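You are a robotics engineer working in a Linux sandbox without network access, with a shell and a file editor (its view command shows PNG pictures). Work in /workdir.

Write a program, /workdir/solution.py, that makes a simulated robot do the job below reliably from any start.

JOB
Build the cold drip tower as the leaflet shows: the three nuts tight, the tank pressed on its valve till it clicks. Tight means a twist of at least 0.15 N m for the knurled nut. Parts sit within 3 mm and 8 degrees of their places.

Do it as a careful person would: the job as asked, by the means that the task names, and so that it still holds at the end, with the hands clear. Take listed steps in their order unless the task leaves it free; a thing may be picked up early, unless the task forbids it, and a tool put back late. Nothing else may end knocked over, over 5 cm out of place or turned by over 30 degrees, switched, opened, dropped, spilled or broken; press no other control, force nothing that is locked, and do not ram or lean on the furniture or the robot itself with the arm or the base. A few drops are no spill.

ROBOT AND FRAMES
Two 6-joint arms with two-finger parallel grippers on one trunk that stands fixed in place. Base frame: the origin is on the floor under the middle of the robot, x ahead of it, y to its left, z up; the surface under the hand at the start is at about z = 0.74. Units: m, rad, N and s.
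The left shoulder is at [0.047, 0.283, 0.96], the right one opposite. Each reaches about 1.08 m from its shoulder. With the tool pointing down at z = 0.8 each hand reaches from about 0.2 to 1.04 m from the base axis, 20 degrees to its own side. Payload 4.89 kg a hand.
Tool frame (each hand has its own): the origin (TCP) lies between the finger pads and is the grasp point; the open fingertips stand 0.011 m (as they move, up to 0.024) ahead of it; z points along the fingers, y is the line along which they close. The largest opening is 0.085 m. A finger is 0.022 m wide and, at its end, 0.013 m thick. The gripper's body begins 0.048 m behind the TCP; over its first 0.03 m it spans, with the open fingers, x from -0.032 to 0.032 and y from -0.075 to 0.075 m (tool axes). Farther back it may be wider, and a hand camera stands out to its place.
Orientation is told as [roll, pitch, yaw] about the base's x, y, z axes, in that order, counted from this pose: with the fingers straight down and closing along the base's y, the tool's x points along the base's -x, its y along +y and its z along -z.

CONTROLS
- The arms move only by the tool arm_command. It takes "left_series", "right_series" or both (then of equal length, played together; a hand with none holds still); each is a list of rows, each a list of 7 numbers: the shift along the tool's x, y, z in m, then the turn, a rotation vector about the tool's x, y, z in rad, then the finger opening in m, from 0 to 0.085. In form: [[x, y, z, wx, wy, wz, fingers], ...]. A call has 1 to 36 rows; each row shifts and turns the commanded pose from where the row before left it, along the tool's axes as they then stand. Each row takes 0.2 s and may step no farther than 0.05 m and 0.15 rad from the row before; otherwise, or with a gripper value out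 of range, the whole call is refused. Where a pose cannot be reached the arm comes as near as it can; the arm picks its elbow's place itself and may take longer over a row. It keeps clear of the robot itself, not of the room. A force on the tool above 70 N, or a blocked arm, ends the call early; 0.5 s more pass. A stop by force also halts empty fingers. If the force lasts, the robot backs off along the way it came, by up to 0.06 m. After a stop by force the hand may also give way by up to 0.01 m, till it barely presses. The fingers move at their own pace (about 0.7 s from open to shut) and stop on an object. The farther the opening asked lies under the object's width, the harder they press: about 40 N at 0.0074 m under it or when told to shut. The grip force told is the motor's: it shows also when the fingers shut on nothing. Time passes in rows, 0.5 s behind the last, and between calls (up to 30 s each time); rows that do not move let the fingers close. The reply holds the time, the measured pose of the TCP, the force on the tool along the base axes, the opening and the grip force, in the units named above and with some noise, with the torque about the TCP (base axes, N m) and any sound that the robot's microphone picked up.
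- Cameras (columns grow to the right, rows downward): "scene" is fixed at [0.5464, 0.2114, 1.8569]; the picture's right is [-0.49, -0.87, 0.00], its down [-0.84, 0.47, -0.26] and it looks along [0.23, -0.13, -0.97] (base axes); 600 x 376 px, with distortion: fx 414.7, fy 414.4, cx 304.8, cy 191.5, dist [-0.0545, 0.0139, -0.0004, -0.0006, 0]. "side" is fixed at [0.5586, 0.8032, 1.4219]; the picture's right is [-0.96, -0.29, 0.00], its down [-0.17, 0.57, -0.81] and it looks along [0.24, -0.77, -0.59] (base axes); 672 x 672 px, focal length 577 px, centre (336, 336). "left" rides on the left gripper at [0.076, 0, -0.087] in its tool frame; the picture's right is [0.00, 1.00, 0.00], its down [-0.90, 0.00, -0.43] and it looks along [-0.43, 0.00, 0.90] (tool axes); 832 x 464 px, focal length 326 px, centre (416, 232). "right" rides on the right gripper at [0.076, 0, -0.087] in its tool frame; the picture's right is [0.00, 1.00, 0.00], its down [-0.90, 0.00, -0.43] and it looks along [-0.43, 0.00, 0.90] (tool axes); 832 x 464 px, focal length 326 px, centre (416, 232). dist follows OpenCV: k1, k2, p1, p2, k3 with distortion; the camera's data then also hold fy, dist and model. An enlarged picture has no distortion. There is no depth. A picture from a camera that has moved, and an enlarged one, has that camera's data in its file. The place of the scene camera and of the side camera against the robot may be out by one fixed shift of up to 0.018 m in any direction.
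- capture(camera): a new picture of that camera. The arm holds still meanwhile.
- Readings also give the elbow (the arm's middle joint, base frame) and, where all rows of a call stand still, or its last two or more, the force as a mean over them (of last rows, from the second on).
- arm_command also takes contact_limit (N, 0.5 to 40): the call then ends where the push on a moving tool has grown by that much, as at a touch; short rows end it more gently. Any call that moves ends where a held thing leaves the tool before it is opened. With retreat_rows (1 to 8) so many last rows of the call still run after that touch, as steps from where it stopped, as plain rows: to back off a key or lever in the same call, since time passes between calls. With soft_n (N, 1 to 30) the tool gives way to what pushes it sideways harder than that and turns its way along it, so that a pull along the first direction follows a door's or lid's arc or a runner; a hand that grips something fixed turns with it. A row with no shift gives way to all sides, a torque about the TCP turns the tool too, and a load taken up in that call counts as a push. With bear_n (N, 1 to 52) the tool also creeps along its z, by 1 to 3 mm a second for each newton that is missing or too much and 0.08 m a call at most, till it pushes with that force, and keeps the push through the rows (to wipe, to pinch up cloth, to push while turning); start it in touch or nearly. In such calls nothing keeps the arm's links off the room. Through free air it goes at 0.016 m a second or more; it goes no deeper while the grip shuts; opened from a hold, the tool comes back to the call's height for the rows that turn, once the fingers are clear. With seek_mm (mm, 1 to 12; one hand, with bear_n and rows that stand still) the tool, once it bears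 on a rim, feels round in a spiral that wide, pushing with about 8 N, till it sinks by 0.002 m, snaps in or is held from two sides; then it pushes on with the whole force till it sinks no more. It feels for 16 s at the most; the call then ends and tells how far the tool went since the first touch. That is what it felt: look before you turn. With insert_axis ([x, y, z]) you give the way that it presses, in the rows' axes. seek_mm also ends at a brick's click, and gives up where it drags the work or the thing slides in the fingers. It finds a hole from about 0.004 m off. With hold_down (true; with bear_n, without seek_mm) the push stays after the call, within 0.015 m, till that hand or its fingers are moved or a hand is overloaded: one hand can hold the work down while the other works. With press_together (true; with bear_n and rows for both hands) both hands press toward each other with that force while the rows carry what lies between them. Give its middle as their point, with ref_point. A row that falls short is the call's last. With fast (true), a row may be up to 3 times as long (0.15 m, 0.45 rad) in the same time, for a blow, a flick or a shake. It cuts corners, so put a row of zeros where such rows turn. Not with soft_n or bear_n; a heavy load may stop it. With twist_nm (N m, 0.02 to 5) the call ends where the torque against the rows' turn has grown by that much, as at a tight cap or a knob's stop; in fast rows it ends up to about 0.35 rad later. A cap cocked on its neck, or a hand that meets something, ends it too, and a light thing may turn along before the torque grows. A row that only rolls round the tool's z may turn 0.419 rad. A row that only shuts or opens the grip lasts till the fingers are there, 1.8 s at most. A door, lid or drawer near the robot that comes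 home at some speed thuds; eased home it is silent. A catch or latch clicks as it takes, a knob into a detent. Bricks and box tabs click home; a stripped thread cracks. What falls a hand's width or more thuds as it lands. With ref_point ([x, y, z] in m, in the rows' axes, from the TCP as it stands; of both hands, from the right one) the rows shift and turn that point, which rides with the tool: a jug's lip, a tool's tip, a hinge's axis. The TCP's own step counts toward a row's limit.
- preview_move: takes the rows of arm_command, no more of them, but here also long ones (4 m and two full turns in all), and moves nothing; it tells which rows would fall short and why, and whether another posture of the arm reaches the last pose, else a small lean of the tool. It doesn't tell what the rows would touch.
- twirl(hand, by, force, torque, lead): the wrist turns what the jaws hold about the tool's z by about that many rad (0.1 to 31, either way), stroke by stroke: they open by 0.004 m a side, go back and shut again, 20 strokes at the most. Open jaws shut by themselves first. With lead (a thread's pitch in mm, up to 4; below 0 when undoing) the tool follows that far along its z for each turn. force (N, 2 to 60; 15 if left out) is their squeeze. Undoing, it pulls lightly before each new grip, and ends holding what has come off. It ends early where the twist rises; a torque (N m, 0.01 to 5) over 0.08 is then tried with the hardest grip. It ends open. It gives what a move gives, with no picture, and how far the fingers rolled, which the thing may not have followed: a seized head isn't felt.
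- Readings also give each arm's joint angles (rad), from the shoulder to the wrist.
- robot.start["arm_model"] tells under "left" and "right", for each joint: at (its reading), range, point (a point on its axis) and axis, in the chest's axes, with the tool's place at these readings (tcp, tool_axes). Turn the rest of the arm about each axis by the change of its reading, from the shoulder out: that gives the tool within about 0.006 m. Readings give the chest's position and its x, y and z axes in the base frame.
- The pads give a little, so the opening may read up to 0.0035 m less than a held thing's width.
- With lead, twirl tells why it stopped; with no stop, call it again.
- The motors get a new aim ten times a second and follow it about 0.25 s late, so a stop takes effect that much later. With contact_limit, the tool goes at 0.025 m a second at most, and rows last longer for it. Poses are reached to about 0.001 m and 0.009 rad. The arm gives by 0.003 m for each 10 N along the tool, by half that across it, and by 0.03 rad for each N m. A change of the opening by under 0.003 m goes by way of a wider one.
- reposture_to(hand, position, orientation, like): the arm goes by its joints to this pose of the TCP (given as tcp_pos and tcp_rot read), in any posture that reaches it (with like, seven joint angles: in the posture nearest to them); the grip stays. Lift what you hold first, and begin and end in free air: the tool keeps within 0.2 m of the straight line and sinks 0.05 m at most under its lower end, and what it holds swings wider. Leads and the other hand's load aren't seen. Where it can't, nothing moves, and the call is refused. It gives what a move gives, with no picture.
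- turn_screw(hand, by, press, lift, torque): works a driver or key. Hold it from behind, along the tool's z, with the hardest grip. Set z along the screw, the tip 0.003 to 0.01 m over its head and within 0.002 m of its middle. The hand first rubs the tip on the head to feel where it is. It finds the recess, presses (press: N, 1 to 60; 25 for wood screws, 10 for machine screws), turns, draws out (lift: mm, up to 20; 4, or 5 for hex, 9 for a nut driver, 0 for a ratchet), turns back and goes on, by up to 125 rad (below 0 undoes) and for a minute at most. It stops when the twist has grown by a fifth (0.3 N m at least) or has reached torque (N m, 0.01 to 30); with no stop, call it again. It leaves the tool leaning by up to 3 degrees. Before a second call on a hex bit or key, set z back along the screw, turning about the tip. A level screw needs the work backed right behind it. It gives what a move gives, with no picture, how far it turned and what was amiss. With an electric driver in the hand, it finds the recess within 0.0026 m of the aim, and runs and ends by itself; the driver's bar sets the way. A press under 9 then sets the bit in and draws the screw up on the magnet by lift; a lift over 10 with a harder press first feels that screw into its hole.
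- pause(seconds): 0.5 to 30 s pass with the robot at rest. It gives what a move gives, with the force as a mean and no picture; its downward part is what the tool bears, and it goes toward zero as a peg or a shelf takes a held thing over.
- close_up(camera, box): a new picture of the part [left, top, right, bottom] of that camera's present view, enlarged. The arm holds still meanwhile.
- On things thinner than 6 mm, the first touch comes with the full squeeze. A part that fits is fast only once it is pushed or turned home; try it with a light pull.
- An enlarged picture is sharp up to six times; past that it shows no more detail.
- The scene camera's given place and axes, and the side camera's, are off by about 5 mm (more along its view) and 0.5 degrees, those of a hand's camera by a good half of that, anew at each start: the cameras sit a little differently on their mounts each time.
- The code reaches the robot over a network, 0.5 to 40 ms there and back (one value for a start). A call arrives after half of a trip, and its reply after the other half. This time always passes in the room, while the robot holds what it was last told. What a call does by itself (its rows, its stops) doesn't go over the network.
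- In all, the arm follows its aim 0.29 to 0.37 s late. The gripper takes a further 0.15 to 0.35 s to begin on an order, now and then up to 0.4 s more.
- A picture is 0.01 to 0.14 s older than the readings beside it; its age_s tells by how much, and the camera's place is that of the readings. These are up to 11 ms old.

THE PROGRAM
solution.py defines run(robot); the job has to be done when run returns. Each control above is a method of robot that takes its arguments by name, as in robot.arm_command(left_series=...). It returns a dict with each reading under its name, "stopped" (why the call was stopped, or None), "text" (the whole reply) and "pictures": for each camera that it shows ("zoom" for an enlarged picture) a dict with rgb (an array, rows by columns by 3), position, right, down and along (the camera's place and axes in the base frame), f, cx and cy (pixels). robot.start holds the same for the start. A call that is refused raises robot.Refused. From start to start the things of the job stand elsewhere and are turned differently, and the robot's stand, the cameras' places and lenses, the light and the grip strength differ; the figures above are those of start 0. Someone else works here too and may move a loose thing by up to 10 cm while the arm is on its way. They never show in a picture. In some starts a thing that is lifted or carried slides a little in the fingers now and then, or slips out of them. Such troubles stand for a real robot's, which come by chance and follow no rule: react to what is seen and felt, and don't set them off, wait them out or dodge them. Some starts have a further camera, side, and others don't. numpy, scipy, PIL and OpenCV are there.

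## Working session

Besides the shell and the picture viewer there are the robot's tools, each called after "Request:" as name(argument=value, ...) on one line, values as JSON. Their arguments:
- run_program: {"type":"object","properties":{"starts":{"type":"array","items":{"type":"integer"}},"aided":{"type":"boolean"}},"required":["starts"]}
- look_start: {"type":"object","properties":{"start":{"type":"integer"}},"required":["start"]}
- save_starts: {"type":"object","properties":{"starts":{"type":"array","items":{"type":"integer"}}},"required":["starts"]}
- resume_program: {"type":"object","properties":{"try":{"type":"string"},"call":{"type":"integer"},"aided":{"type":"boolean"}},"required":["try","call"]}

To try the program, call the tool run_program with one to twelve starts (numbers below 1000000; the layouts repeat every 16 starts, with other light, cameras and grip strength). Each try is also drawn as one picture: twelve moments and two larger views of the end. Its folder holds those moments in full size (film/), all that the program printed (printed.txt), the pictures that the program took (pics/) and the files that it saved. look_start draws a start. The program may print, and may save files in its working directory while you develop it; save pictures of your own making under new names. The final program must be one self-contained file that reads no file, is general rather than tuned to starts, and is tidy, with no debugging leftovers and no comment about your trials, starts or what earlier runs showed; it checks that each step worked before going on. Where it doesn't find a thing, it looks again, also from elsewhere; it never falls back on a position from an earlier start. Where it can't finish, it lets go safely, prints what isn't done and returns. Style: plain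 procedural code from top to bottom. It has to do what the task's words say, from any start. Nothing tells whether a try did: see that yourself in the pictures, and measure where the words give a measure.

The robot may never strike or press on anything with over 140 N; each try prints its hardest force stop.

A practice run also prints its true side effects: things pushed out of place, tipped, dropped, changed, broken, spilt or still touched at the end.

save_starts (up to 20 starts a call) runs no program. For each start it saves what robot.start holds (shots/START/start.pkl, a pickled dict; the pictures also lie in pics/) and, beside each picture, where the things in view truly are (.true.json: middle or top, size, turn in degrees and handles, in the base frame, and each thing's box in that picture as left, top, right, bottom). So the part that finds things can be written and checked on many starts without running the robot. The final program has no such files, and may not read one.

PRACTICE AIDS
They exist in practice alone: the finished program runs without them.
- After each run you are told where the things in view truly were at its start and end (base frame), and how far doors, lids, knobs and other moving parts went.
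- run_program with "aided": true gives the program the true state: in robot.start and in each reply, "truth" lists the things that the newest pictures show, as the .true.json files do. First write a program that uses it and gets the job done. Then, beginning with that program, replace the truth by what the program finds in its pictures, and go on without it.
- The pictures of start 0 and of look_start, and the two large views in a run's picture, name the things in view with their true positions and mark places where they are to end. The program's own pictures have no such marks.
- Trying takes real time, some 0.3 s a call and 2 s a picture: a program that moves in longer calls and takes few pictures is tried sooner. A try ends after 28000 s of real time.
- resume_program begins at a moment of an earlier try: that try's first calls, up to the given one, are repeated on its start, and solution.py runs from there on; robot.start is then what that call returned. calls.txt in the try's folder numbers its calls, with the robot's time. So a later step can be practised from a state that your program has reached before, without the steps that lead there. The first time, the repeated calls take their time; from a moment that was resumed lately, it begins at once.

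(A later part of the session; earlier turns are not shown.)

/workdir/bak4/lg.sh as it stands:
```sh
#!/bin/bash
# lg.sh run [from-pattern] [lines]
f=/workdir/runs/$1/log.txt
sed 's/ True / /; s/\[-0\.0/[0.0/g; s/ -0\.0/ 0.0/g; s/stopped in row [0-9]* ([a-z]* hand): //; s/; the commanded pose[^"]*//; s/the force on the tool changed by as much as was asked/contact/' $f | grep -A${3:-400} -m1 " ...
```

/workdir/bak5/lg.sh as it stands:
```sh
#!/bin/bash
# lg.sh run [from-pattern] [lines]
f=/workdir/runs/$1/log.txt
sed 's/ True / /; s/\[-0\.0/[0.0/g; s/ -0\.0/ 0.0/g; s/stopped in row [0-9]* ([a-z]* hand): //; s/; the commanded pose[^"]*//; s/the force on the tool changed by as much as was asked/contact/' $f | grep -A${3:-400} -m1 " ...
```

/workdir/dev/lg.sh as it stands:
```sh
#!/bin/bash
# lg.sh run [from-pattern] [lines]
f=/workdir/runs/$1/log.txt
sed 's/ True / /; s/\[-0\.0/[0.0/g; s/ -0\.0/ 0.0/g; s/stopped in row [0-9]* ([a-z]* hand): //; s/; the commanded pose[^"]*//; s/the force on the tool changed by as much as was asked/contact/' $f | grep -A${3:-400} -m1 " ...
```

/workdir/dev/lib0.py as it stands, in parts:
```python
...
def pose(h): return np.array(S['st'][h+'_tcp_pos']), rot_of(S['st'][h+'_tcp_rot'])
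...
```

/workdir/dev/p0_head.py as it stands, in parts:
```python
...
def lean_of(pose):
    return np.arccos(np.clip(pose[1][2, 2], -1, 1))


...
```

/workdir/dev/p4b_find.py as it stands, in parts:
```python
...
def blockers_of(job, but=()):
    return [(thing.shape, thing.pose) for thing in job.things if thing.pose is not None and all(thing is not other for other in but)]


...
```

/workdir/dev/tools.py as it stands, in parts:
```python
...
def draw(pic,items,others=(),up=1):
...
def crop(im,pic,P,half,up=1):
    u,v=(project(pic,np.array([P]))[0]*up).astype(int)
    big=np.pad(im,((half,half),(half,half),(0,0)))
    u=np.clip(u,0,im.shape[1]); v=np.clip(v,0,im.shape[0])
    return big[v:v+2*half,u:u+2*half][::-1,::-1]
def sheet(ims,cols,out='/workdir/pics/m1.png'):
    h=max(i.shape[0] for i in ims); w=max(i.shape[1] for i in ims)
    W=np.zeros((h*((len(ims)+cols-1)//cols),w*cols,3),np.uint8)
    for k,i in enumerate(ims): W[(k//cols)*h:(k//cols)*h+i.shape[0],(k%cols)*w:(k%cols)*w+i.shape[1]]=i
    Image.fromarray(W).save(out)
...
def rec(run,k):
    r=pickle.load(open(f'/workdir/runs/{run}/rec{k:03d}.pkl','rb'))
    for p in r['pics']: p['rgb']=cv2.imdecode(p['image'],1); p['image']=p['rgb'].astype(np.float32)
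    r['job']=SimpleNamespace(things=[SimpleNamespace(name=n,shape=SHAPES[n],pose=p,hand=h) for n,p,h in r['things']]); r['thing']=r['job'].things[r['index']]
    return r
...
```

Request:
run_program(starts=[232,233,234,235,236,237,238,239], aided=true)

```text
start 232: the program ran to its end; ended at 1588 s after 686 calls; force stops 0; side effects: drip nut2 on the floor; picture: runs/035_start232/film.png
truly, at the start (base frame, m): tower base middle [0.811, 0.115, 0.757], turned -90.0 degrees; dark leg middle [0.928, -0.085, 0.807], turned -90.0 degrees; pale leg middle [0.866, -0.085, 0.798], turned -90.0 degrees; dark leg middle [0.928, -0.165, 0.807], turned -90.0 degrees; pale leg middle [0.866, -0.165, 0.798], turned -90.0 degrees; dark leg middle [0.928, -0.245, 0.807], turned -90.0 degrees; pale leg middle [0.866, -0.245, 0.798], turned -90.0 degrees; dark deck middle [0.875, 0.43, 0.766], turned -90.0 degrees; pale deck middle [0.725, 0.43, 0.766], turned -90.0 degrees; coffee carafe middle [0.953, -0.363, 0.778], turned -92.0 degrees; filter cup middle [0.752, -0.068, 0.778], turned 1.0 degrees; filter sieve middle [0.737, 0.002, 0.767], turned 152.0 degrees; shower plate middle [0.676, 0.207, 0.751], turned 60.0 degrees; drip valve middle [0.799, -0.002, 0.761], turned -147.0 degrees; tank lid middle [0.813, -0.331, 0.751], turned -79.0 degrees; knurled nut middle [0.928, 0.203, 0.748], turned 20.0 degrees
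truly, at the end (base frame, m): tower base middle [0.752, 0.176, 0.757], turned -90.0 degrees; dark leg middle [0.792, 0.176, 0.822], turned -93.0 degrees; pale leg middle [0.792, 0.176, 0.923], turned -97.0 degrees; dark leg middle [0.716, 0.228, 0.822], turned -94.0 degrees; pale leg middle [0.716, 0.228, 0.924], turned -98.0 degrees; dark leg middle [0.716, 0.124, 0.822], turned -90.0 degrees; pale leg middle [0.717, 0.124, 0.924], turned -92.0 degrees; dark deck middle [0.753, 0.176, 0.865], turned -90.0 degrees; pale deck middle [0.753, 0.175, 0.96], turned -89.0 degrees; coffee carafe middle [0.737, 0.175, 0.798], turned 52.0 degrees; filter cup middle [0.736, 0.176, 0.878], turned 14.0 degrees; filter sieve middle [0.736, 0.177, 0.876], turned 156.0 degrees; shower plate middle [0.736, 0.176, 0.916], turned 60.0 degrees; drip valve middle [0.902, 0.061, 0.754], turned 159.0 degrees; tank lid middle [0.813, -0.331, 0.751], turned -79.0 degrees; knurled nut middle [0.792, 0.176, 0.973], turned 55.0 degrees
The base is in place.
The carafe is in place.
The dark leg is in place.
The dark leg is in place.
The dark leg is in place.
The dark deck is in place.
The cup is in place.
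The sieve is in place.
The plate is in place.
The pale leg is in place.
The pale leg is in place.
The pale leg is in place.
The pale deck is in place.
The nut is in place.
The nut is in place.
Stopped: the nut does not go into its place. Not in place: tank, lid, valve, nut

start 233: the program ran to its end; ended at 1466 s after 653 calls; force stops 0; side effects: drip nut2 on the floor; picture: runs/035_start233/film.png
truly, at the start (base frame, m): tower base middle [0.811, 0.015, 0.757], turned -90.0 degrees; dark leg middle [0.928, -0.185, 0.807], turned -90.0 degrees; pale leg middle [0.866, -0.185, 0.798], turned -90.0 degrees; dark leg middle [0.928, -0.265, 0.807], turned -90.0 degrees; pale leg middle [0.866, -0.265, 0.798], turned -90.0 degrees; dark leg middle [0.928, -0.345, 0.807], turned -90.0 degrees; pale leg middle [0.866, -0.345, 0.798], turned -90.0 degrees; dark deck middle [0.859, 0.343, 0.766], turned -90.0 degrees; pale deck middle [0.709, 0.343, 0.766], turned -90.0 degrees; coffee carafe middle [1.071, -0.241, 0.778], turned 30.0 degrees; filter cup middle [0.959, 0.001, 0.773], turned -106.0 degrees; filter sieve middle [0.862, -0.108, 0.767], turned 126.0 degrees; shower plate middle [0.823, 0.134, 0.751], turned -96.0 degrees; drip valve middle [1.001, -0.441, 0.761], turned -141.0 degrees; tank lid middle [0.674, -0.041, 0.751], turned -129.0 degrees; knurled nut middle [0.723, 0.139, 0.748], turned -15.0 degrees
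truly, at the end (base frame, m): tower base middle [0.75, -0.015, 0.757], turned -90.0 degrees; dark leg middle [0.791, -0.015, 0.822], turned -94.0 degrees; pale leg middle [0.791, -0.016, 0.924], turned -95.0 degrees; dark leg middle [0.715, 0.036, 0.822], turned -92.0 degrees; pale leg middle [0.716, 0.036, 0.924], turned -92.0 degrees; dark leg middle [0.715, -0.067, 0.822], turned -92.0 degrees; pale leg middle [0.715, -0.067, 0.924], turned -92.0 degrees; dark deck middle [0.752, -0.015, 0.865], turned -90.0 degrees; pale deck middle [0.753, -0.015, 0.96], turned -92.0 degrees; coffee carafe middle [0.735, -0.016, 0.798], turned 16.0 degrees; filter cup middle [0.734, -0.015, 0.878], turned -91.0 degrees; filter sieve middle [0.735, -0.015, 0.876], turned -140.0 degrees; shower plate middle [0.734, -0.015, 0.917], turned -141.0 degrees; drip valve middle [1.001, -0.441, 0.761], turned -141.0 degrees; tank lid middle [0.724, -0.243, 0.756], turned -144.0 degrees; knurled nut middle [0.791, -0.016, 0.973], turned -33.0 degrees
The base is in place.
The carafe is in place.
The dark leg is in place.
The dark leg is in place.
The dark leg is in place.
The dark deck is in place.
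The cup is in place.
The sieve is in place.
The plate is in place.
The pale leg is in place.
The pale leg is in place.
The pale leg is in place.
The pale deck is in place.
The nut is in place.
Stopped: the nut is nowhere to be seen. Not in place: tank, lid, valve, nut, nut

start 234: the program ran to its end; ended at 273 s after 141 calls; force stops 1, the hardest at 90 N; side effects: none; picture: runs/035_start234/film.png
truly, at the start (base frame, m): tower base middle [0.975, -0.002, 0.757], turned 13.0 degrees; dark leg middle [0.907, -0.178, 0.807], turned -90.0 degrees; pale leg middle [0.845, -0.177, 0.798], turned -90.0 degrees; dark leg middle [0.907, -0.258, 0.807], turned -90.0 degrees; pale leg middle [0.845, -0.257, 0.798], turned -90.0 degrees; dark leg middle [0.906, -0.338, 0.807], turned -90.0 degrees; pale leg middle [0.844, -0.337, 0.798], turned -90.0 degrees; dark deck middle [0.875, 0.33, 0.766], turned -90.0 degrees; pale deck middle [0.688, 0.108, 0.751], turned -92.0 degrees; coffee carafe middle [0.771, -0.49, 0.778], turned -16.0 degrees; filter cup middle [1.04, -0.3, 0.773], turned 50.0 degrees; filter sieve middle [0.752, -0.196, 0.772], turned 64.0 degrees; shower plate middle [0.661, -0.019, 0.751], turned -39.0 degrees; drip valve middle [0.892, -0.443, 0.761], turned -104.0 degrees; tank lid middle [0.668, -0.341, 0.756], turned -90.0 degrees; knurled nut middle [0.942, 0.13, 0.748], turned 133.0 degrees
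truly, at the end (base frame, m): tower base middle [0.74, -0.028, 0.757], turned -90.0 degrees; dark leg middle [0.907, -0.178, 0.807], turned -90.0 degrees; pale leg middle [0.846, -0.177, 0.798], turned -91.0 degrees; dark leg middle [0.907, -0.258, 0.807], turned -90.0 degrees; pale leg middle [0.845, -0.257, 0.798], turned -90.0 degrees; dark leg middle [0.906, -0.338, 0.807], turned -90.0 degrees; pale leg middle [0.844, -0.337, 0.798], turned -90.0 degrees; dark deck middle [0.875, 0.33, 0.766], turned -90.0 degrees; pale deck middle [0.67, -0.473, 0.745], turned -92.0 degrees; coffee carafe middle [0.8, -0.188, 0.774], turned 47.0 degrees; filter cup middle [1.04, -0.3, 0.773], turned 50.0 degrees; filter sieve middle [0.752, -0.206, 0.772], turned 55.0 degrees; shower plate middle [0.76, 0.487, 0.761], turned 6.0 degrees; drip valve middle [0.892, -0.443, 0.761], turned -104.0 degrees; tank lid middle [0.668, -0.341, 0.756], turned -90.0 degrees; knurled nut middle [0.942, 0.13, 0.748], turned 133.0 degrees
The base is in place.
Stopped: the carafe does not go into its place. Not in place: dark deck, pale deck, dark leg, dark leg, dark leg, pale leg, pale leg, pale leg, cup, carafe, tank, lid, valve, nut, nut, nut, plate, sieve

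start 235: the program ran to its end; ended at 1921 s after 1033 calls; force stops 0; side effects: none; picture: runs/035_start235/film.png
truly, at the start (base frame, m): tower base middle [0.768, 0.075, 0.757], turned 6.0 degrees; dark leg middle [0.928, -0.085, 0.807], turned -90.0 degrees; pale leg middle [0.866, -0.085, 0.798], turned -90.0 degrees; dark leg middle [0.928, -0.165, 0.807], turned -90.0 degrees; pale leg middle [0.866, -0.165, 0.798], turned -90.0 degrees; dark leg middle [0.928, -0.245, 0.807], turned -90.0 degrees; pale leg middle [0.866, -0.245, 0.798], turned -90.0 degrees; dark deck middle [0.875, 0.43, 0.766], turned -90.0 degrees; pale deck middle [0.725, 0.43, 0.766], turned -90.0 degrees; coffee carafe middle [0.785, -0.253, 0.783], turned -90.0 degrees; filter cup middle [0.695, -0.246, 0.778], turned -171.0 degrees; filter sieve middle [0.797, -0.09, 0.772], turned 26.0 degrees; shower plate middle [0.757, 0.236, 0.751], turned 178.0 degrees; drip valve middle [0.904, -0.304, 0.761], turned -50.0 degrees; tank lid middle [0.707, -0.351, 0.751], turned -23.0 degrees; knurled nut middle [0.728, 0.308, 0.753], turned 47.0 degrees
truly, at the end (base frame, m): tower base middle [0.751, 0.055, 0.757], turned -90.0 degrees; dark leg middle [0.791, 0.055, 0.822], turned -92.0 degrees; pale leg middle [0.791, 0.055, 0.923], turned -96.0 degrees; dark leg middle [0.715, 0.107, 0.822], turned -91.0 degrees; pale leg middle [0.716, 0.107, 0.924], turned -90.0 degrees; dark leg middle [0.716, 0.003, 0.822], turned -91.0 degrees; pale leg middle [0.716, 0.003, 0.924], turned -91.0 degrees; dark deck middle [0.753, 0.055, 0.865], turned -90.0 degrees; pale deck middle [0.753, 0.055, 0.96], turned -89.0 degrees; coffee carafe middle [0.735,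 0.055, 0.798], turned -56.0 degrees; filter cup middle [0.736, 0.056, 0.878], turned -141.0 degrees; filter sieve middle [0.737, 0.056, 0.876], turned -3.0 degrees; shower plate middle [0.736, 0.055, 0.916], turned 163.0 degrees; drip valve middle [0.904, -0.304, 0.761], turned -50.0 degrees; tank lid middle [0.707, -0.351, 0.751], turned -23.0 degrees; knurled nut middle [0.728, 0.308, 0.753], turned 48.0 degrees
The base is in place.
The carafe is in place.
The dark leg is in place.
The dark leg is in place.
The dark leg is in place.
The dark deck is in place.
The cup is in place.
The sieve is in place.
The plate is in place.
The pale leg is in place.
The pale leg is in place.
The pale leg is in place.
The pale deck is in place.
The nut is in place.
Stopped: the nut is nowhere to be seen. Not in place: tank, lid, valve, nut, nut

start 236: the program ran to its end; ended at 353 s after 153 calls; force stops 0; side effects: none; picture: runs/035_start236/film.png
truly, at the start (base frame, m): tower base middle [0.811, 0.015, 0.757], turned -90.0 degrees; dark leg middle [0.928, -0.185, 0.807], turned -90.0 degrees; pale leg middle [0.866, -0.185, 0.798], turned -90.0 degrees; dark leg middle [0.928, -0.265, 0.807], turned -90.0 degrees; pale leg middle [0.866, -0.265, 0.798], turned -90.0 degrees; dark leg middle [0.928, -0.345, 0.807], turned -90.0 degrees; pale leg middle [0.866, -0.345, 0.798], turned -90.0 degrees; dark deck middle [0.866, 0.333, 0.766], turned -92.0 degrees; pale deck middle [0.716, 0.338, 0.766], turned -92.0 degrees; coffee carafe middle [1.115, -0.379, 0.778], turned -117.0 degrees; filter cup middle [0.682, -0.061, 0.773], turned -37.0 degrees; filter sieve middle [0.897, -0.516, 0.767], turned -74.0 degrees; shower plate middle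 [0.68, 0.201, 0.756], turned -61.0 degrees; drip valve middle [0.962, 0.047, 0.761], turned -73.0 degrees; tank lid middle [0.772, -0.268, 0.756], turned -160.0 degrees; knurled nut middle [1.027, 0.065, 0.748], turned 31.0 degrees
truly, at the end (base frame, m): tower base middle [0.763, -0.052, 0.757], turned -90.0 degrees; dark leg middle [0.928, -0.185, 0.807], turned -90.0 degrees; pale leg middle [0.866, -0.185, 0.798], turned -90.0 degrees; dark leg middle [0.928, -0.265, 0.807], turned -90.0 degrees; pale leg middle [0.866, -0.265, 0.798], turned -90.0 degrees; dark leg middle [0.928, -0.345, 0.807], turned -90.0 degrees; pale leg middle [0.866, -0.345, 0.798], turned -90.0 degrees; dark deck middle [0.866, 0.333, 0.766], turned -92.0 degrees; pale deck middle [0.716, 0.338, 0.766], turned -92.0 degrees; coffee carafe middle [1.112, 0.085, 0.768], turned 63.0 degrees; filter cup middle [0.723, -0.436, 0.773], turned -37.0 degrees; filter sieve middle [0.897, -0.516, 0.767], turned -74.0 degrees; shower plate middle [0.68, 0.201, 0.756], turned -61.0 degrees; drip valve middle [0.962, 0.047, 0.761], turned -73.0 degrees; tank lid middle [0.772, -0.268, 0.756], turned -160.0 degrees; knurled nut middle [1.027, 0.065, 0.748], turned 31.0 degrees
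The base is in place.
Stopped: the carafe is nowhere to be seen. Not in place: dark deck, pale deck, dark leg, dark leg, dark leg, pale leg, pale leg, pale leg, cup, carafe, tank, lid, valve, nut, nut, nut, plate, sieve

start 237: the program ran to its end; ended at 2531 s after 1053 calls; force stops 0; side effects: drip nut2 on the floor; picture: runs/035_start237/film.png
truly, at the start (base frame, m): tower base middle [0.679, 0.014, 0.757], turned 95.0 degrees; dark leg middle [0.928, -0.185, 0.807], turned -90.0 degrees; pale leg middle [0.866, -0.185, 0.798], turned -90.0 degrees; dark leg middle [0.928, -0.265, 0.807], turned -90.0 degrees; pale leg middle [0.866, -0.265, 0.798], turned -90.0 degrees; dark leg middle [0.928, -0.345, 0.807], turned -90.0 degrees; pale leg middle [0.866, -0.345, 0.798], turned -90.0 degrees; dark deck middle [0.875, 0.33, 0.766], turned -90.0 degrees; pale deck middle [0.725, 0.33, 0.766], turned -90.0 degrees; coffee carafe middle [0.929, -0.502, 0.778], turned 19.0 degrees; filter cup middle [0.819, 0.012, 0.773], turned 162.0 degrees; filter sieve middle [0.661, -0.449, 0.767], turned -167.0 degrees; shower plate middle [0.863, 0.095, 0.751], turned -89.0 degrees; drip valve middle [0.77, -0.458, 0.761], turned 161.0 degrees; tank lid middle [1.115, -0.306, 0.751], turned -101.0 degrees; knurled nut middle [0.845, -0.066, 0.748], turned 113.0 degrees
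truly, at the end (base frame, m): tower base middle [0.704, -0.015, 0.757], turned -90.0 degrees; dark leg middle [0.745, -0.015, 0.822], turned -93.0 degrees; pale leg middle [0.745, -0.015, 0.923], turned -97.0 degrees; dark leg middle [0.669, 0.037, 0.822], turned -94.0 degrees; pale leg middle [0.669, 0.037, 0.924], turned -97.0 degrees; dark leg middle [0.669, -0.067, 0.822], turned -91.0 degrees; pale leg middle [0.669, -0.067, 0.924], turned -93.0 degrees; dark deck middle [0.706, -0.015, 0.865], turned -90.0 degrees; pale deck middle [0.705, -0.016, 0.96], turned -90.0 degrees; coffee carafe middle [0.689, -0.015, 0.798], turned 66.0 degrees; filter cup middle [0.689, -0.016, 0.878], turned 147.0 degrees; filter sieve middle [0.69, -0.016, 0.876], turned -122.0 degrees; shower plate middle [0.689, -0.015, 0.916], turned -104.0 degrees; drip valve middle [0.77, -0.458, 0.761], turned 161.0 degrees; tank lid middle [1.115, -0.306, 0.751], turned -101.0 degrees; knurled nut middle [0.745, -0.015, 0.973], turned -28.0 degrees
The base is in place.
The carafe is in place.
The dark leg is in place.
The dark leg is in place.
The dark leg is in place.
The dark deck is in place.
The cup is in place.
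The sieve is in place.
The plate is in place.
The pale leg is in place.
The pale leg is in place.
The pale leg is in place.
The pale deck is in place.
The nut is in place.
The nut is in place.
Stopped: the nut is nowhere to be seen. Not in place: tank, lid, valve, nut

start 238: the program ran to its end; ended at 1649 s after 684 calls; force stops 0; side effects: drip nut1 on the floor; picture: runs/035_start238/film.png
truly, at the start (base frame, m): tower base middle [0.815, 0.025, 0.757], turned -99.0 degrees; dark leg middle [0.928, -0.185, 0.807], turned -90.0 degrees; pale leg middle [0.866, -0.185, 0.798], turned -90.0 degrees; dark leg middle [0.928, -0.265, 0.807], turned -90.0 degrees; pale leg middle [0.866, -0.265, 0.798], turned -90.0 degrees; dark leg middle [0.928, -0.345, 0.807], turned -90.0 degrees; pale leg middle [0.866, -0.345, 0.798], turned -90.0 degrees; dark deck middle [0.875, 0.33, 0.766], turned -90.0 degrees; pale deck middle [0.725, 0.33, 0.766], turned -90.0 degrees; coffee carafe middle [0.673, -0.063, 0.778], turned -114.0 degrees; filter cup middle [0.977, -0.039, 0.773], turned -173.0 degrees; filter sieve middle [0.62, -0.338, 0.767], turned 172.0 degrees; shower plate middle [0.672, 0.106, 0.751], turned -6.0 degrees; drip valve middle [0.79, -0.449, 0.761], turned -57.0 degrees; tank lid middle [0.744, -0.259, 0.756], turned -87.0 degrees; knurled nut middle [0.634, 0.037, 0.748], turned -97.0 degrees
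truly, at the end (base frame, m): tower base middle [0.776, 0.044, 0.757], turned -90.0 degrees; dark leg middle [0.816, 0.044, 0.822], turned -92.0 degrees; pale leg middle [0.816, 0.044, 0.924], turned -97.0 degrees; dark leg middle [0.74, 0.095, 0.822], turned -93.0 degrees; pale leg middle [0.74, 0.095, 0.924], turned -98.0 degrees; dark leg middle [0.74, -0.008, 0.822], turned -90.0 degrees; pale leg middle [0.741, -0.009, 0.924], turned -91.0 degrees; dark deck middle [0.777, 0.043, 0.865], turned -90.0 degrees; pale deck middle [0.778, 0.044, 0.96], turned -88.0 degrees; coffee carafe middle [0.761, 0.043, 0.798], turned 29.0 degrees; filter cup middle [0.76, 0.043, 0.878], turned -158.0 degrees; filter sieve middle [0.759, 0.043, 0.876], turned -158.0 degrees; shower plate middle [0.759, 0.043, 0.917], turned 39.0 degrees; drip valve middle [0.79, -0.449, 0.761], turned -57.0 degrees; tank lid middle [0.744, -0.259, 0.756], turned -87.0 degrees; knurled nut middle [0.816, 0.044, 0.973], turned -134.0 degrees
The base is in place.
The carafe is in place.
The dark leg is in place.
The dark leg is in place.
The dark leg is in place.
The dark deck is in place.
The cup is in place.
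The sieve is in place.
The plate is in place.
The pale leg is in place.
The pale leg is in place.
The pale leg is in place.
The pale deck is in place.
The nut is in place.
The nut is in place.
Stopped: the nut is nowhere to be seen. Not in place: tank, lid, valve, nut

start 239: the program ran to its end; ended at 313 s after 134 calls; force stops 0; side effects: none; picture: runs/035_start239/film.png
truly, at the start (base frame, m): tower base middle [0.842, 0.02, 0.757], turned -89.0 degrees; dark leg middle [0.928, -0.185, 0.807], turned -90.0 degrees; pale leg middle [0.866, -0.185, 0.798], turned -90.0 degrees; dark leg middle [0.928, -0.265, 0.807], turned -90.0 degrees; pale leg middle [0.866, -0.265, 0.798], turned -90.0 degrees; dark leg middle [0.928, -0.345, 0.807], turned -90.0 degrees; pale leg middle [0.866, -0.345, 0.798], turned -90.0 degrees; dark deck middle [0.864, 0.34, 0.766], turned -88.0 degrees; pale deck middle [0.714, 0.333, 0.766], turned -88.0 degrees; coffee carafe middle [1.0, -0.505, 0.778], turned -98.0 degrees; filter cup middle [0.681, -0.311, 0.778], turned -138.0 degrees; filter sieve middle [0.706, -0.451, 0.767], turned 97.0 degrees; shower plate middle [0.652, -0.011, 0.751], turned -68.0 degrees; drip valve middle [0.681, -0.08, 0.761], turned 33.0 degrees; tank lid middle [0.867, -0.472, 0.751], turned -20.0 degrees; knurled nut middle [0.72, 0.022, 0.748], turned -92.0 degrees
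truly, at the end (base frame, m): tower base middle [0.788, 0.079, 0.757], turned -90.0 degrees; dark leg middle [0.928, -0.185, 0.807], turned -90.0 degrees; pale leg middle [0.866, -0.185, 0.798], turned -90.0 degrees; dark leg middle [0.928, -0.265, 0.807], turned -90.0 degrees; pale leg middle [0.866, -0.265, 0.798], turned -90.0 degrees; dark leg middle [0.928, -0.345, 0.807], turned -90.0 degrees; pale leg middle [0.866, -0.345, 0.798], turned -90.0 degrees; dark deck middle [0.864, 0.34, 0.766], turned -88.0 degrees; pale deck middle [0.714, 0.333, 0.766], turned -88.0 degrees; coffee carafe middle [0.989, -0.386, 0.769], turned 6.0 degrees; filter cup middle [0.681, -0.311, 0.778], turned -138.0 degrees; filter sieve middle [0.706, -0.451, 0.767], turned 97.0 degrees; shower plate middle [0.652, -0.011, 0.751], turned -68.0 degrees; drip valve middle [0.665, -0.083, 0.755], turned 53.0 degrees; tank lid middle [0.867, -0.472, 0.751], turned -20.0 degrees; knurled nut middle [0.717, 0.479, 0.759], turned -93.0 degrees
The base is in place.
Stopped: the carafe does not go into its place. Not in place: dark deck, pale deck, dark leg, dark leg, dark leg, pale leg, pale leg, pale leg, cup, carafe, tank, lid, valve, nut, nut, nut, plate, sieve
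```

```bash
cd /workdir; grep -h EASE runs/035_*/log.txt | cut -c12-190; for s in 232 233 235 237 238; do echo == $s; grep -E "DROP|look_again|=> False|left the tool|pick False" runs/035_start$s/log.txt | cut -c1-150 | head -12; done
```

```text
 dl:-94 kn:55 pl:-97 | grip dl:-94 kn:55 pl:-97 0.01 | back dl:-94 kn:54 pl:-98 0.0 | open dl:-94 kn:55 pl:-97
 dl:-94 pl:-98 | grip dl:-94 pl:-98 0.04 | back dl:-92 pl:-95 -0.06 | open dl:-94 pl:-98
 dl:-94 kn:-32 pl:-94 | grip dl:-95 kn:-38 pl:-100 0.1 | back dl:-94 kn:-33 pl:-96 0.02 | open dl:-94 kn:-33 pl:-95
 dl:-94 pl:-96 | grip dl:-94 pl:-97 0.01 | back dl:-94 pl:-97 -0.02 | open dl:-94 pl:-97
 dl:-94 kn:-28 pl:-96 | grip dl:-94 kn:-28 pl:-96 -0.01 | back dl:-94 kn:-28 pl:-96 -0.02 | open dl:-94 kn:-28 pl:-97
 dl:-94 pl:-97 | grip dl:-94 pl:-97 0.01 | back dl:-90 pl:-93 -0.14 | open dl:-93 pl:-97
 dl:-94 kn:-135 pl:-98 | grip dl:-94 kn:-135 pl:-98 -0.02 | back dl:-94 kn:-134 pl:-96 -0.03 | open dl:-94 kn:-135 pl:-97
 dl:-94 pl:-99 | grip dl:-94 pl:-99 0.03 | back dl:-91 pl:-95 -0.1 | open dl:-93 pl:-98
== 232
 170   look_again carafe c2 c5 c92 c59 c85 c80 [886.5 -415.0 739.6] y-0.0 l0.1
 200   DROP carafe [756.6 -54.2 867.3] y39.8 l7.6
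 267   look_again carafe c47 c50 c69 c62 c90 c53 c60 c62 [765.5 -7.2 767.7] y92.4 l89.2
1347   DROP nut [641.4 210.8 946.8] y-9.3 l9.5
1580   look_again nut n76 n53 n67 n43 n83 n56 n43 n64 n76 n41 n62 n21 n73 n35 n63 n14 n70 n22 n26 n17 n68 n56 n61 n54 n74 n42 n65 n31 n84 n57 n57 n56 
1580   => False nut [1070.4 293.9 750.5] y21.6 l42.7 seat [353.2 171.9 -221.5]
== 233
 417   => False sieve [862.6 -109.3 776.5] y0.0 l0.8 seat [127.4 -94.6 -72.7]
 974   DROP nut [653.5 61.9 859.4] y1.3 l0.7
== 235
 817   => False nut [793.4 56.8 980.9] y-14.4 l0.5 seat [-1.6 2.2 10.7]
 820   => False nut [793.4 56.8 980.9] y-14.4 l0.5 seat [69.4 216.8 235.9]
 820   => False nut [793.4 56.8 980.9] y-14.4 l0.5 seat [45.4 276.8 235.9]
 820   => False nut [793.4 56.8 980.9] y-14.4 l0.5 seat [117.4 252.8 235.9]
 820   => False nut [793.4 56.8 980.9] y-14.4 l0.5 seat [69.4 516.8 240.9]
 820   => False nut [793.4 56.8 980.9] y-14.4 l0.5 seat [9.4 216.8 235.9]
 820   => False nut [793.4 56.8 980.9] y-14.4 l0.5 seat [117.4 180.8 235.9]
 825     ! left ['stopped in row 19 (left hand): the held thing left the tool; the commanded pose is now the measured one']
 825     ! travel failed left [807.5 343.9 785.1] stopped in row 19 (left hand): the held thing left the tool; the commanded pose is now the measured 
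 864   look_again nut n89 n85 n83 n86 [791.7 328.9 744.1] y0.0 l1.5
1019   => False nut [793.9 55.2 980.3] y-14.6 l0.1 seat [-1.6 0.5 10.8]
1022   => False nut [793.9 55.2 980.3] y-14.6 l0.1 seat [69.9 215.2 235.3]
== 237
 935   DROP nut [721.2 124.4 958.9] y23.0 l6.2
 976   look_again nut n95 n69 n70 n65 [726.1 84.8 756.1] y180.0 l179.0
 976   => False nut [726.1 84.8 756.1] y180.0 l179.0 seat [58.7 48.4 -216.2]
 976   => False nut [726.1 84.8 756.1] y180.0 l179.0 seat [2.1 -115.2 11.1]
 976   => False nut [726.1 84.8 756.1] y180.0 l179.0 seat [50.1 -151.2 11.1]
 976   => False nut [726.1 84.8 756.1] y180.0 l179.0 seat [-45.9 -151.2 11.1]
 976   => False nut [726.1 84.8 756.1] y180.0 l179.0 seat [2.1 -403.2 11.1]
 976   => False nut [726.1 84.8 756.1] y180.0 l179.0 seat [-21.9 304.8 11.1]
 976   => False nut [726.1 84.8 756.1] y180.0 l179.0 seat [-93.9 -115.2 11.1]
 976   => False nut [726.1 84.8 756.1] y180.0 l179.0 seat [38.1 496.8 16.1]
 976   => False nut [726.1 84.8 756.1] y180.0 l179.0 seat [62.1 -403.2 11.1]
1275   DROP nut [866.1 19.9 931.7] y23.7 l1.3
== 238
 103   DROP carafe [694.0 -26.8 804.6] y4.1 l0.6
 150   look_again carafe c36 c96 c54 c63 c55 [655.0 -43.9 769.2] y17.0 l90.9
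1204   DROP nut [666.8 41.1 987.5] y-14.4 l10.5
```

```bash
cd /workdir; dev/lg.sh 035_start239 SURVEY 60 170 | grep -v STATE; echo; dev/lg.sh 035_start234 "MOVE carafe" 40 170 | grep -v STATE;  dev/lg.sh 035_start236 "MOVE carafe" 40 170 | grep -v STATE
```

```text
  28 SURVEY b92 d91 p95 d94 d93 d93 p96 p95 p95 c87 c89 t92 l96 v89 n86 n85 n85 p89 s93 b94 d95 p96 d95 d93 d96 p97 p96 p97 c89 c89 t92 l99 v89 n88 n87 n88 p96 s94 cpu 43
  28 SITE [772.0 80.0 740.0] y-90.0 l0.0 ['nut'] cpu 51
  28 == MOVE nut [720.1 19.6 739.2] y-0.0 l2.2 to [724.0 -196.0 745.0] y-0.0 l0.0
  61   hover n84 n88 d [-1.0 1.3 0.0] l0.1 TRUE[0.8 1.1 0.8] y-92 l0
  72   pick right tilt 0 w24  gap 0.0231 34.5
  74     ! right ['the held thing left the tool
  74     ! travel failed right [724.3 -195.9 785.8] the held thing left the tool
 138   look_again nut n73 n54 n66 n50 n87 n62 n65 n78 [720.1 -68.5 756.4] y180.0 l179.2
 138   => False nut [720.1 -68.5 756.4] y180.0 l179.2 seat [-3.9 127.5 11.4]
 138 == MOVE nut [720.1 -68.5 756.4] y180.0 l179.2 to [760.0 -244.0 745.0] y-0.0 l0.0
 138   => False nut [720.1 -68.5 756.4] y180.0 l179.2 seat [-39.9 175.5 11.4]
 138 == MOVE nut [720.1 -68.5 756.4] y180.0 l179.2 to [724.0 488.0 745.0] y-0.0 l0.0
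 138   => False nut [720.1 -68.5 756.4] y180.0 l179.2 seat [-3.9 -556.5 11.4]
 138 == MOVE nut [720.1 -68.5 756.4] y180.0 l179.2 to [784.0 -172.0 745.0] y-0.0 l0.0
 138   => False nut [720.1 -68.5 756.4] y180.0 l179.2 seat [-63.9 103.5 11.4]
 138 == MOVE nut [720.1 -68.5 756.4] y180.0 l179.2 to [772.0 -352.0 745.0] y-0.0 l0.0
 138   => False nut [720.1 -68.5 756.4] y180.0 l179.2 seat [-51.9 283.5 11.4]
 138 == MOVE nut [720.1 -68.5 756.4] y180.0 l179.2 to [664.0 476.0 745.0] y-0.0 l0.0
 138   => False nut [720.1 -68.5 756.4] y180.0 l179.2 seat [56.1 -544.5 11.4]
 138 == MOVE nut [720.1 -68.5 756.4] y180.0 l179.2 to [628.0 -400.0 740.0] y-0.0 l0.0
 138   => False nut [720.1 -68.5 756.4] y180.0 l179.2 seat [92.1 331.5 16.4]
 138 == MOVE nut [720.1 -68.5 756.4] y180.0 l179.2 to [796.0 -292.0 745.0] y-0.0 l0.0
 138   => False nut [720.1 -68.5 756.4] y180.0 l179.2 seat [-75.9 223.5 11.4]
 138 == MOVE nut [720.1 -68.5 756.4] y180.0 l179.2 to [736.0 -184.0 762.0] y180.0 l90.0
 138   => False nut [720.1 -68.5 756.4] y180.0 l179.2 seat [-15.9 115.5 -5.6]
 138 == MOVE nut [720.1 -68.5 756.4] y180.0 l179.2 to [772.0 -232.0 762.0] y180.0 l90.0
 138   => False nut [720.1 -68.5 756.4] y180.0 l179.2 seat [-51.9 163.5 -5.6]
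 138 == MOVE nut [720.1 -68.5 756.4] y180.0 l179.2 to [724.0 488.0 762.0] y180.0 l90.0
 166   hover n73 n76 d [-0.1 1.4 0.0] l179.3 TRUE[0.0 1.1 -16.4] y135 l180
 179   pick left tilt 46 w24  gap 0.0234 37.7
 185   meas1 H84 moved [1.7 -0.9 0.9] seat moved [0.0 0.0 0.0] off [1.7 -0.6 13.7] y0.3 l91.0 TRUE[-9.7 1.6 -16.7] y-91 l91
 194   lower [1.4 0.5 5.7] from [0.3 0.0 4.5] F [0.2, 0.1, 8.5] stop
 198   => nut [724.0 488.0 762.0] y-90.0 l90.0 seat [0.0 0.0 0.0]
 198 == MOVE base [826.0 18.1 740.5] y-89.0 l0.3 to [772.0 80.0 740.0] y-90.0 l0.0
 206   hover b90 b89 d [-0.1 1.3 0.0] l0.2 TRUE[0.6 0.3 -0.5] y-89 l0
 217   pick left tilt 0 w70  gap 0.0675 31.8
 218   meas2 H85 moved [0.3 -0.4 -0.7] seat moved [0.0 0.0 0.0] off [-4.7 -0.5 13.2] y-0.5 l0.3 TRUE[0.2 0.8 -0.2] y-91 l0
 225   lower [0.0 -0.7 0.0] from [0.2 -0.3 3.2] F [0.8, 0.7, -8.8] stop
 228   meas3 b89 moved [0.6 -0.9 -0.7] seat moved [0.0 0.0 0.0] off [0.6 -0.9 -0.7] y0.0 l0.3 TRUE[-0.1 -0.1 0.7] y-90 l0
 228   => base [772.6 79.1 739.3] y-90.0 l0.3 seat [0.6 -0.9 -0.7]
 228 == MOVE carafe [1001.0 -505.9 742.6] y0.0 l1.3 to [772.7 79.2 759.3] y-90.0 l0.0
 234   hover c80 c77 d [-2.7 1.5 0.0] l0.4 TRUE[1.7 -0.6 -2.6] y-98 l0
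 244   pick right tilt 15 w58  gap 0.0575 38.8
 248     ! right ['the held thing left the tool
 248     ! travel failed right [770.4 78.1 848.3] the held thing left the tool
 307   look_again carafe c46 c56 c60 c74 c90 c60 c57 c73 [992.8 -424.5 768.9] y-84.3 l90.2
 307   => False carafe [992.8 -424.5 768.9] y-84.3 l90.2 seat [220.1 -503.7 9.6]
 312 END cpu 101

 194 == MOVE carafe [771.7 -490.7 740.4] y-0.2 l0.5 to [724.4 -28.4 759.8] y-89.9 l0.0
 200   hover c87 c87 d [-0.7 0.7 0.0] l0.2 TRUE[0.0 0.0 -0.4] y-16 l0
 214   pick right tilt 0 w58  gap 0.058 44.3
 218   DROP carafe [743.0 -149.0 860.5] y22.3 l5.8
 220     ! right ['heard: thud']
 221     ! travel failed right [724.0 -28.6 848.1] None
 267   look_again carafe c38 c92 c62 c76 c62 [773.6 -161.5 773.8] y137.5 l90.0
 267   => False carafe [773.6 -161.5 773.8] y137.5 l90.0 seat [49.1 -133.1 14.0]
 273 END cpu 72
 150 == MOVE carafe [1116.1 -379.1 741.9] y0.0 l1.2 to [747.7 -52.1 759.6] y-89.9 l0.0
 160   hover c79 c83 d [-4.8 0.9 0.0] l0.1 TRUE[3.7 -0.8 -1.9] y-117 l0
 171   pick right tilt 38 w58  gap 0.058 38.7
 176   DROP carafe [877.5 -98.1 854.6] y10.6 l5.4
 178     ! right ['heard: thud']
 179     ! travel failed right [742.6 -53.3 849.1] None
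 353 END cpu 139
```

```bash
cd /workdir; dev/lg.sh 035_start235 "MOVE nut" 26 175 | grep -v STATE; echo; grep -B12 -A3 "passed its limit" runs/035_start234/log.txt | cut -c1-190| grep -v STATE; echo;  dev/lg.sh 035_start233 "MOVE sieve" 14 175 | grep -v STATE
```

```text
 683 == MOVE nut [935.8 211.0 739.2] y-0.3 l3.6 to [792.2 53.7 971.3] y90.6 l0.0
 692   hover n87 n92 d [-1.7 -0.2 0.0] l0.1 
 705   pick left tilt 0 w24  gap 0.022 31.2
 713   meas39 H91 p92 p94 moved [-0.7 0.1 0.9] seat moved [0.4 0.4 0.4] off [-3.0 -0.3 20.4] y0.0 l1.7 
 721   meas40 H96 p91 p93 moved [-0.1 0.0 -0.4] seat moved [1.0 0.3 -1.3] off [-1.4 0.1 8.6] y0.0 l0.7 
 729   lower [-0.2 -0.3 6.5] from [-0.2 -0.3 7.9] F [0.2, 0.3, 1.0] stop
 730   meas41 H94 p92 p77 p97 moved [0.0 0.1 0.0] seat moved [0.8 0.0 0.4] off [-1.9 0.5 10.2] y0.0 l0.2 
 734   meas42 H93 p90 p69 p87 moved [0.0 0.0 0.1] seat moved [0.1 0.1 0.0] off [0.1 -0.4 7.2] y0.0 l0.6 
 738   lower [-0.4 -0.3 6.5] from [0.2 -0.2 7.9] F [-0.5, 0.0, 1.0] stop
 739   meas43 H92 p90 p85 moved [-0.4 -0.3 0.2] seat moved [-1.2 -0.2 0.5] off [0.7 0.7 11.5] y0.0 l0.1 
 744   meas44 H91 p89 p90 moved [0.2 0.5 -0.3] seat moved [0.3 0.2 -0.6] off [-0.4 1.5 8.1] y0.0 l0.2 
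 754   lower [0.4 1.1 6.3] from [0.6 1.0 7.7] F [-0.7, -0.6, 0.8] stop
 755   meas45 H96 p90 p91 moved [0.0 -0.2 0.1] seat moved [-0.2 -0.1 0.5] off [1.7 0.1 10.2] y0.0 l0.4 
 757   meas46 H95 p94 p87 moved [0.1 0.1 -0.3] seat moved [0.5 0.1 -0.4] off [0.4 -1.1 8.1] y0.0 l0.1 
 763   lower [1.0 -1.3 6.1] from [0.3 -0.9 8.4] F [0.2, 0.7, 1.0] stop
 764   meas47 H96 p85 p84 moved [0.4 0.0 0.1] seat moved [-0.4 -0.1 0.4] off [1.7 0.1 10.5] y0.0 l0.0 
 768   meas48 H93 p92 p93 moved [-0.6 0.0 0.1] seat moved [1.4 0.4 -0.4] off [-3.2 -0.3 7.9] y0.0 l0.2 
 779   lower [-0.3 0.3 6.3] from [-1.3 -0.7 6.6] F [0.1, -0.1, 1.1] stop
 780   meas49 H90 p94 p84 moved [-0.2 0.0 0.0] seat moved [-0.2 -0.1 -0.2] off [-0.1 0.3 11.4] y0.0 l0.1 
 785   meas50 H90 p87 p95 moved [0.0 -0.1 0.1] seat moved [-0.1 0.0 0.2] off [1.0 0.4 6.5] y0.0 l0.1 
 791   lower [0.3 0.5 6.4] from [0.8 0.5 7.3] F [0.7, 0.0, 0.3] stop
 792   meas51 H94 p85 p86 moved [0.6 0.0 0.0] seat moved [-1.3 -0.4 0.3] off [2.3 0.7 10.5] y0.0 l0.3 
 798   meas52 H93 p92 p87 moved [-0.2 0.1 0.1] seat moved [0.4 0.3 -1.0] off [-1.4 -1.8 8.6] y0.0 l0.4 
 802   lower [-0.1 -1.4 7.2] from [-0.3 -1.5 7.9] F [0.0, 0.2, 1.2] stop
 803   meas53 H98 p79 p79 p94 moved [-0.2 0.0 0.0] seat moved [1.3 0.1 0.4] off [-1.6 -1.6 11.0] y0.0 l0.3 
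 811   meas54 H90 p95 p80 moved [0.0 0.0 -0.1] seat moved [-0.4 -0.1 -0.6] off [-0.6 1.2 8.4] y0.0 l0.4 
 816   lower [-1.3 2.3 7.0] from [-1.2 1.6 7.1] F [0.5, 0.4, 0.5] stop

 113   meas3 True H98 moved [0.4 -0.6 -0.8] seat moved [0.0 0.0 0.0] off [0.2 1.3 15.5] y-0.7 l0.1 TRUE[1.7 0.6 -0.5] y-93 l0
 122   lower [-0.3 0.4 0.0] from [-0.3 0.3 3.1] F [-0.1, -0.8, 0.5] stop
 126   meas4 True p98 moved [-0.2 -0.4 -0.5] seat moved [0.0 0.0 0.0] off [-0.2 -0.4 -0.5] y0.1 l0.1 TRUE[1.1 0.0 0.5] y-92 l0
 126   => True pale deck [651.8 -472.4 739.5] y-91.8 l0.1 seat [-0.2 -0.4 -0.5]
 126 == MOVE base [978.1 -17.3 740.5] y13.3 l0.4 to [724.0 -28.0 740.0] y-90.0 l0.0
 131   hover True b85 b85 d [-1.1 -2.4 0.0] l0.1 TRUE[1.5 2.6 -0.5] y13 l0
 142   pick True right tilt 40 w70  gap 0.0674 44.5
 150   meas5 True H86 moved [-0.9 1.1 -2.6] seat moved [0.0 0.0 0.0] off [-2.8 1.0 12.2] y0.4 l7.7 TRUE[2.3 -2.0 -15.2] y-90 l8
 152   meas6 True H88 moved [-2.6 2.8 -0.6] seat moved [0.0 0.0 0.0] off [-4.4 3.2 13.2] y-0.0 l8.7 TRUE[1.9 -2.2 -16.2] y-90 l9
 154   meas7 True H78 moved [-6.1 0.2 -9.7] seat moved [0.0 0.0 0.0] off [-8.5 0.8 3.9] y0.6 l17.7 TRUE[5.0 0.2 -6.9] y-90 l9
 157     ! right ['stopped in row 3 (right hand): the held thing left the tool; the commanded pose is now the measured one']
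 165     ! right ['stopped in row 2 (right hand): the force on the tool passed its limit at 90 N (the readings are from after the stop); the commanded pose is now the me']
 168   meas8 False b46 moved [0.0 0.0 0.0] seat moved [0.0 0.0 0.0] off [0.0 0.0 0.0] y0.0 l0.0 TRUE[-0.5 6.9 0.0] y-86 l0
 176   hover True b55 b87 d [-0.0 7.6 0.0] l0.2 TRUE[-0.4 -0.7 0.0] y-86 l0
 184   pick True left tilt 0 w70  gap 0.0676 44.1

 396 == MOVE sieve [861.9 -109.3 741.3] y0.0 l0.4 to [735.2 -14.7 849.1] y15.3 l0.0
 405   hover s91 s97 d [0.4 0.7 0.0] l0.8 TRUE[-0.3 0.6 -1.3] y126 l0
 417   pick right tilt 1 w12  gap 0.012 40.7
 417   => False sieve [862.6 -109.3 776.5] y0.0 l0.8 seat [127.4 -94.6 -72.7]
 417 == MOVE sieve [862.6 -109.3 776.5] y0.0 l0.8 to [724.0 -352.0 745.0] y0.0 l0.0
 424   meas23 H88 moved [-0.5 -0.8 -0.6] seat moved [0.0 0.0 0.0] off [-2.9 -1.1 16.4] y0.0 l1.3 TRUE[-0.1 1.1 -1.4] y-159 l1
 430   lower [1.1 1.2 0.8] from [-0.1 0.4 2.5] F [0.4, 0.5, 1.7] stop
 434   meas24 s92 moved [1.6 1.2 -0.3] seat moved [0.0 0.0 0.0] off [1.6 1.2 -0.3] y0.0 l0.8 TRUE[-0.6 0.8 0.3] y-159 l0
 434   => sieve [725.6 -350.8 744.7] y75.1 l0.8 seat [1.6 1.2 -0.3]
 434 == MOVE sieve [725.6 -350.8 744.7] y75.1 l0.8 to [735.2 -14.7 849.1] y15.3 l0.0
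 435   hover s82 s85 d [-0.2 0.0 0.0] l0.4 TRUE[-0.3 0.8 0.3] y-159 l0
 447   pick right tilt 0 w12  gap 0.0119 40.6
 455   meas25 H81 d90 c74 c74 moved [-0.9 -0.1 1.2] seat moved [-0.3 -0.3 0.3] off [-2.2 0.8 78.7] y0.0 l0.3 TRUE[0.3 0.2 -1.2] y-143 l1
```

```bash
cd /workdir/dev; cat > t35.py <<'E'
from tools import *
def mm(v,n=1): return '['+' '.join('%.*f'%(n,x*1000) for x in np.ravel(v))+']'
run=sys.argv[1]; ims=[]
for k in map(int,sys.argv[2:]):
    r=rec(run,k); th=r['thing']; job=r['job']
    leg=min([t for t in job.things if t.name=='pale leg'],key=lambda t:np.linalg.norm(t.pose[0][:2]-th.pose[0][:2]))
    print(k,mm(th.pose[0]),mm(leg.pose[0]),np.degrees(lean_of(leg.pose)),[mm(p['camera'][0]-th.pose[0],0) for p in r['pics']])
    for p in r['pics']:
        im=draw(p,[(th.shape,th.pose),(leg.shape,leg.pose)],blockers_of(job,[th,leg]),up=3)
        ims.append(crop(im,p,th.pose[0],200,3))
sheet(ims,4)
E
python3 t35.py 035_start235 40 42 44 46; grep SURVEY ../runs/035_start235/log.txt | sed 's/.*cpu//'; awk '$2>150 && $2<170' ../runs/035_start234/calls.txt | tr '\n' ';'
```

```text
40 [792.1 54.5 979.0] [794.0 54.1 868.4] 0.2595019698666936 ['[-74 21 108]', '[-311 -34 130]']
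42 [794.5 54.0 977.9] [794.9 54.3 868.7] 0.23938370905546996 ['[-75 22 107]', '[-314 -34 132]']
44 [793.2 55.9 978.7] [794.1 54.3 868.6] 0.31824746417403116 ['[-75 21 107]', '[-312 -36 131]']
46 [794.3 53.2 978.9] [794.5 54.3 868.7] 0.3605201533913015 ['[-75 21 107]', '[-313 -33 131]']
 46 [2.5 -0.2 3.1 -0.5 0.3 1.2] [1.1 -0.7 0.8 -3.1 5.1 -2.3]
70 150.4 s arm_command;71 150.4 s close_up;72 152.1 s arm_command;73 152.1 s close_up;74 153.7 s arm_command;75 153.7 s close_up;76 155.9 s arm_command;77 157.3 s arm_command;78 158.3 s arm_command;79 159.4 s arm_command;80 160.4 s arm_command;81 161.6 s arm_command;82 162.6 s arm_command;83 163.7 s arm_command;84 164.9 s arm_command;85 166.1 s arm_command;86 168.2 s arm_command;87 168.2 s close_up;
```

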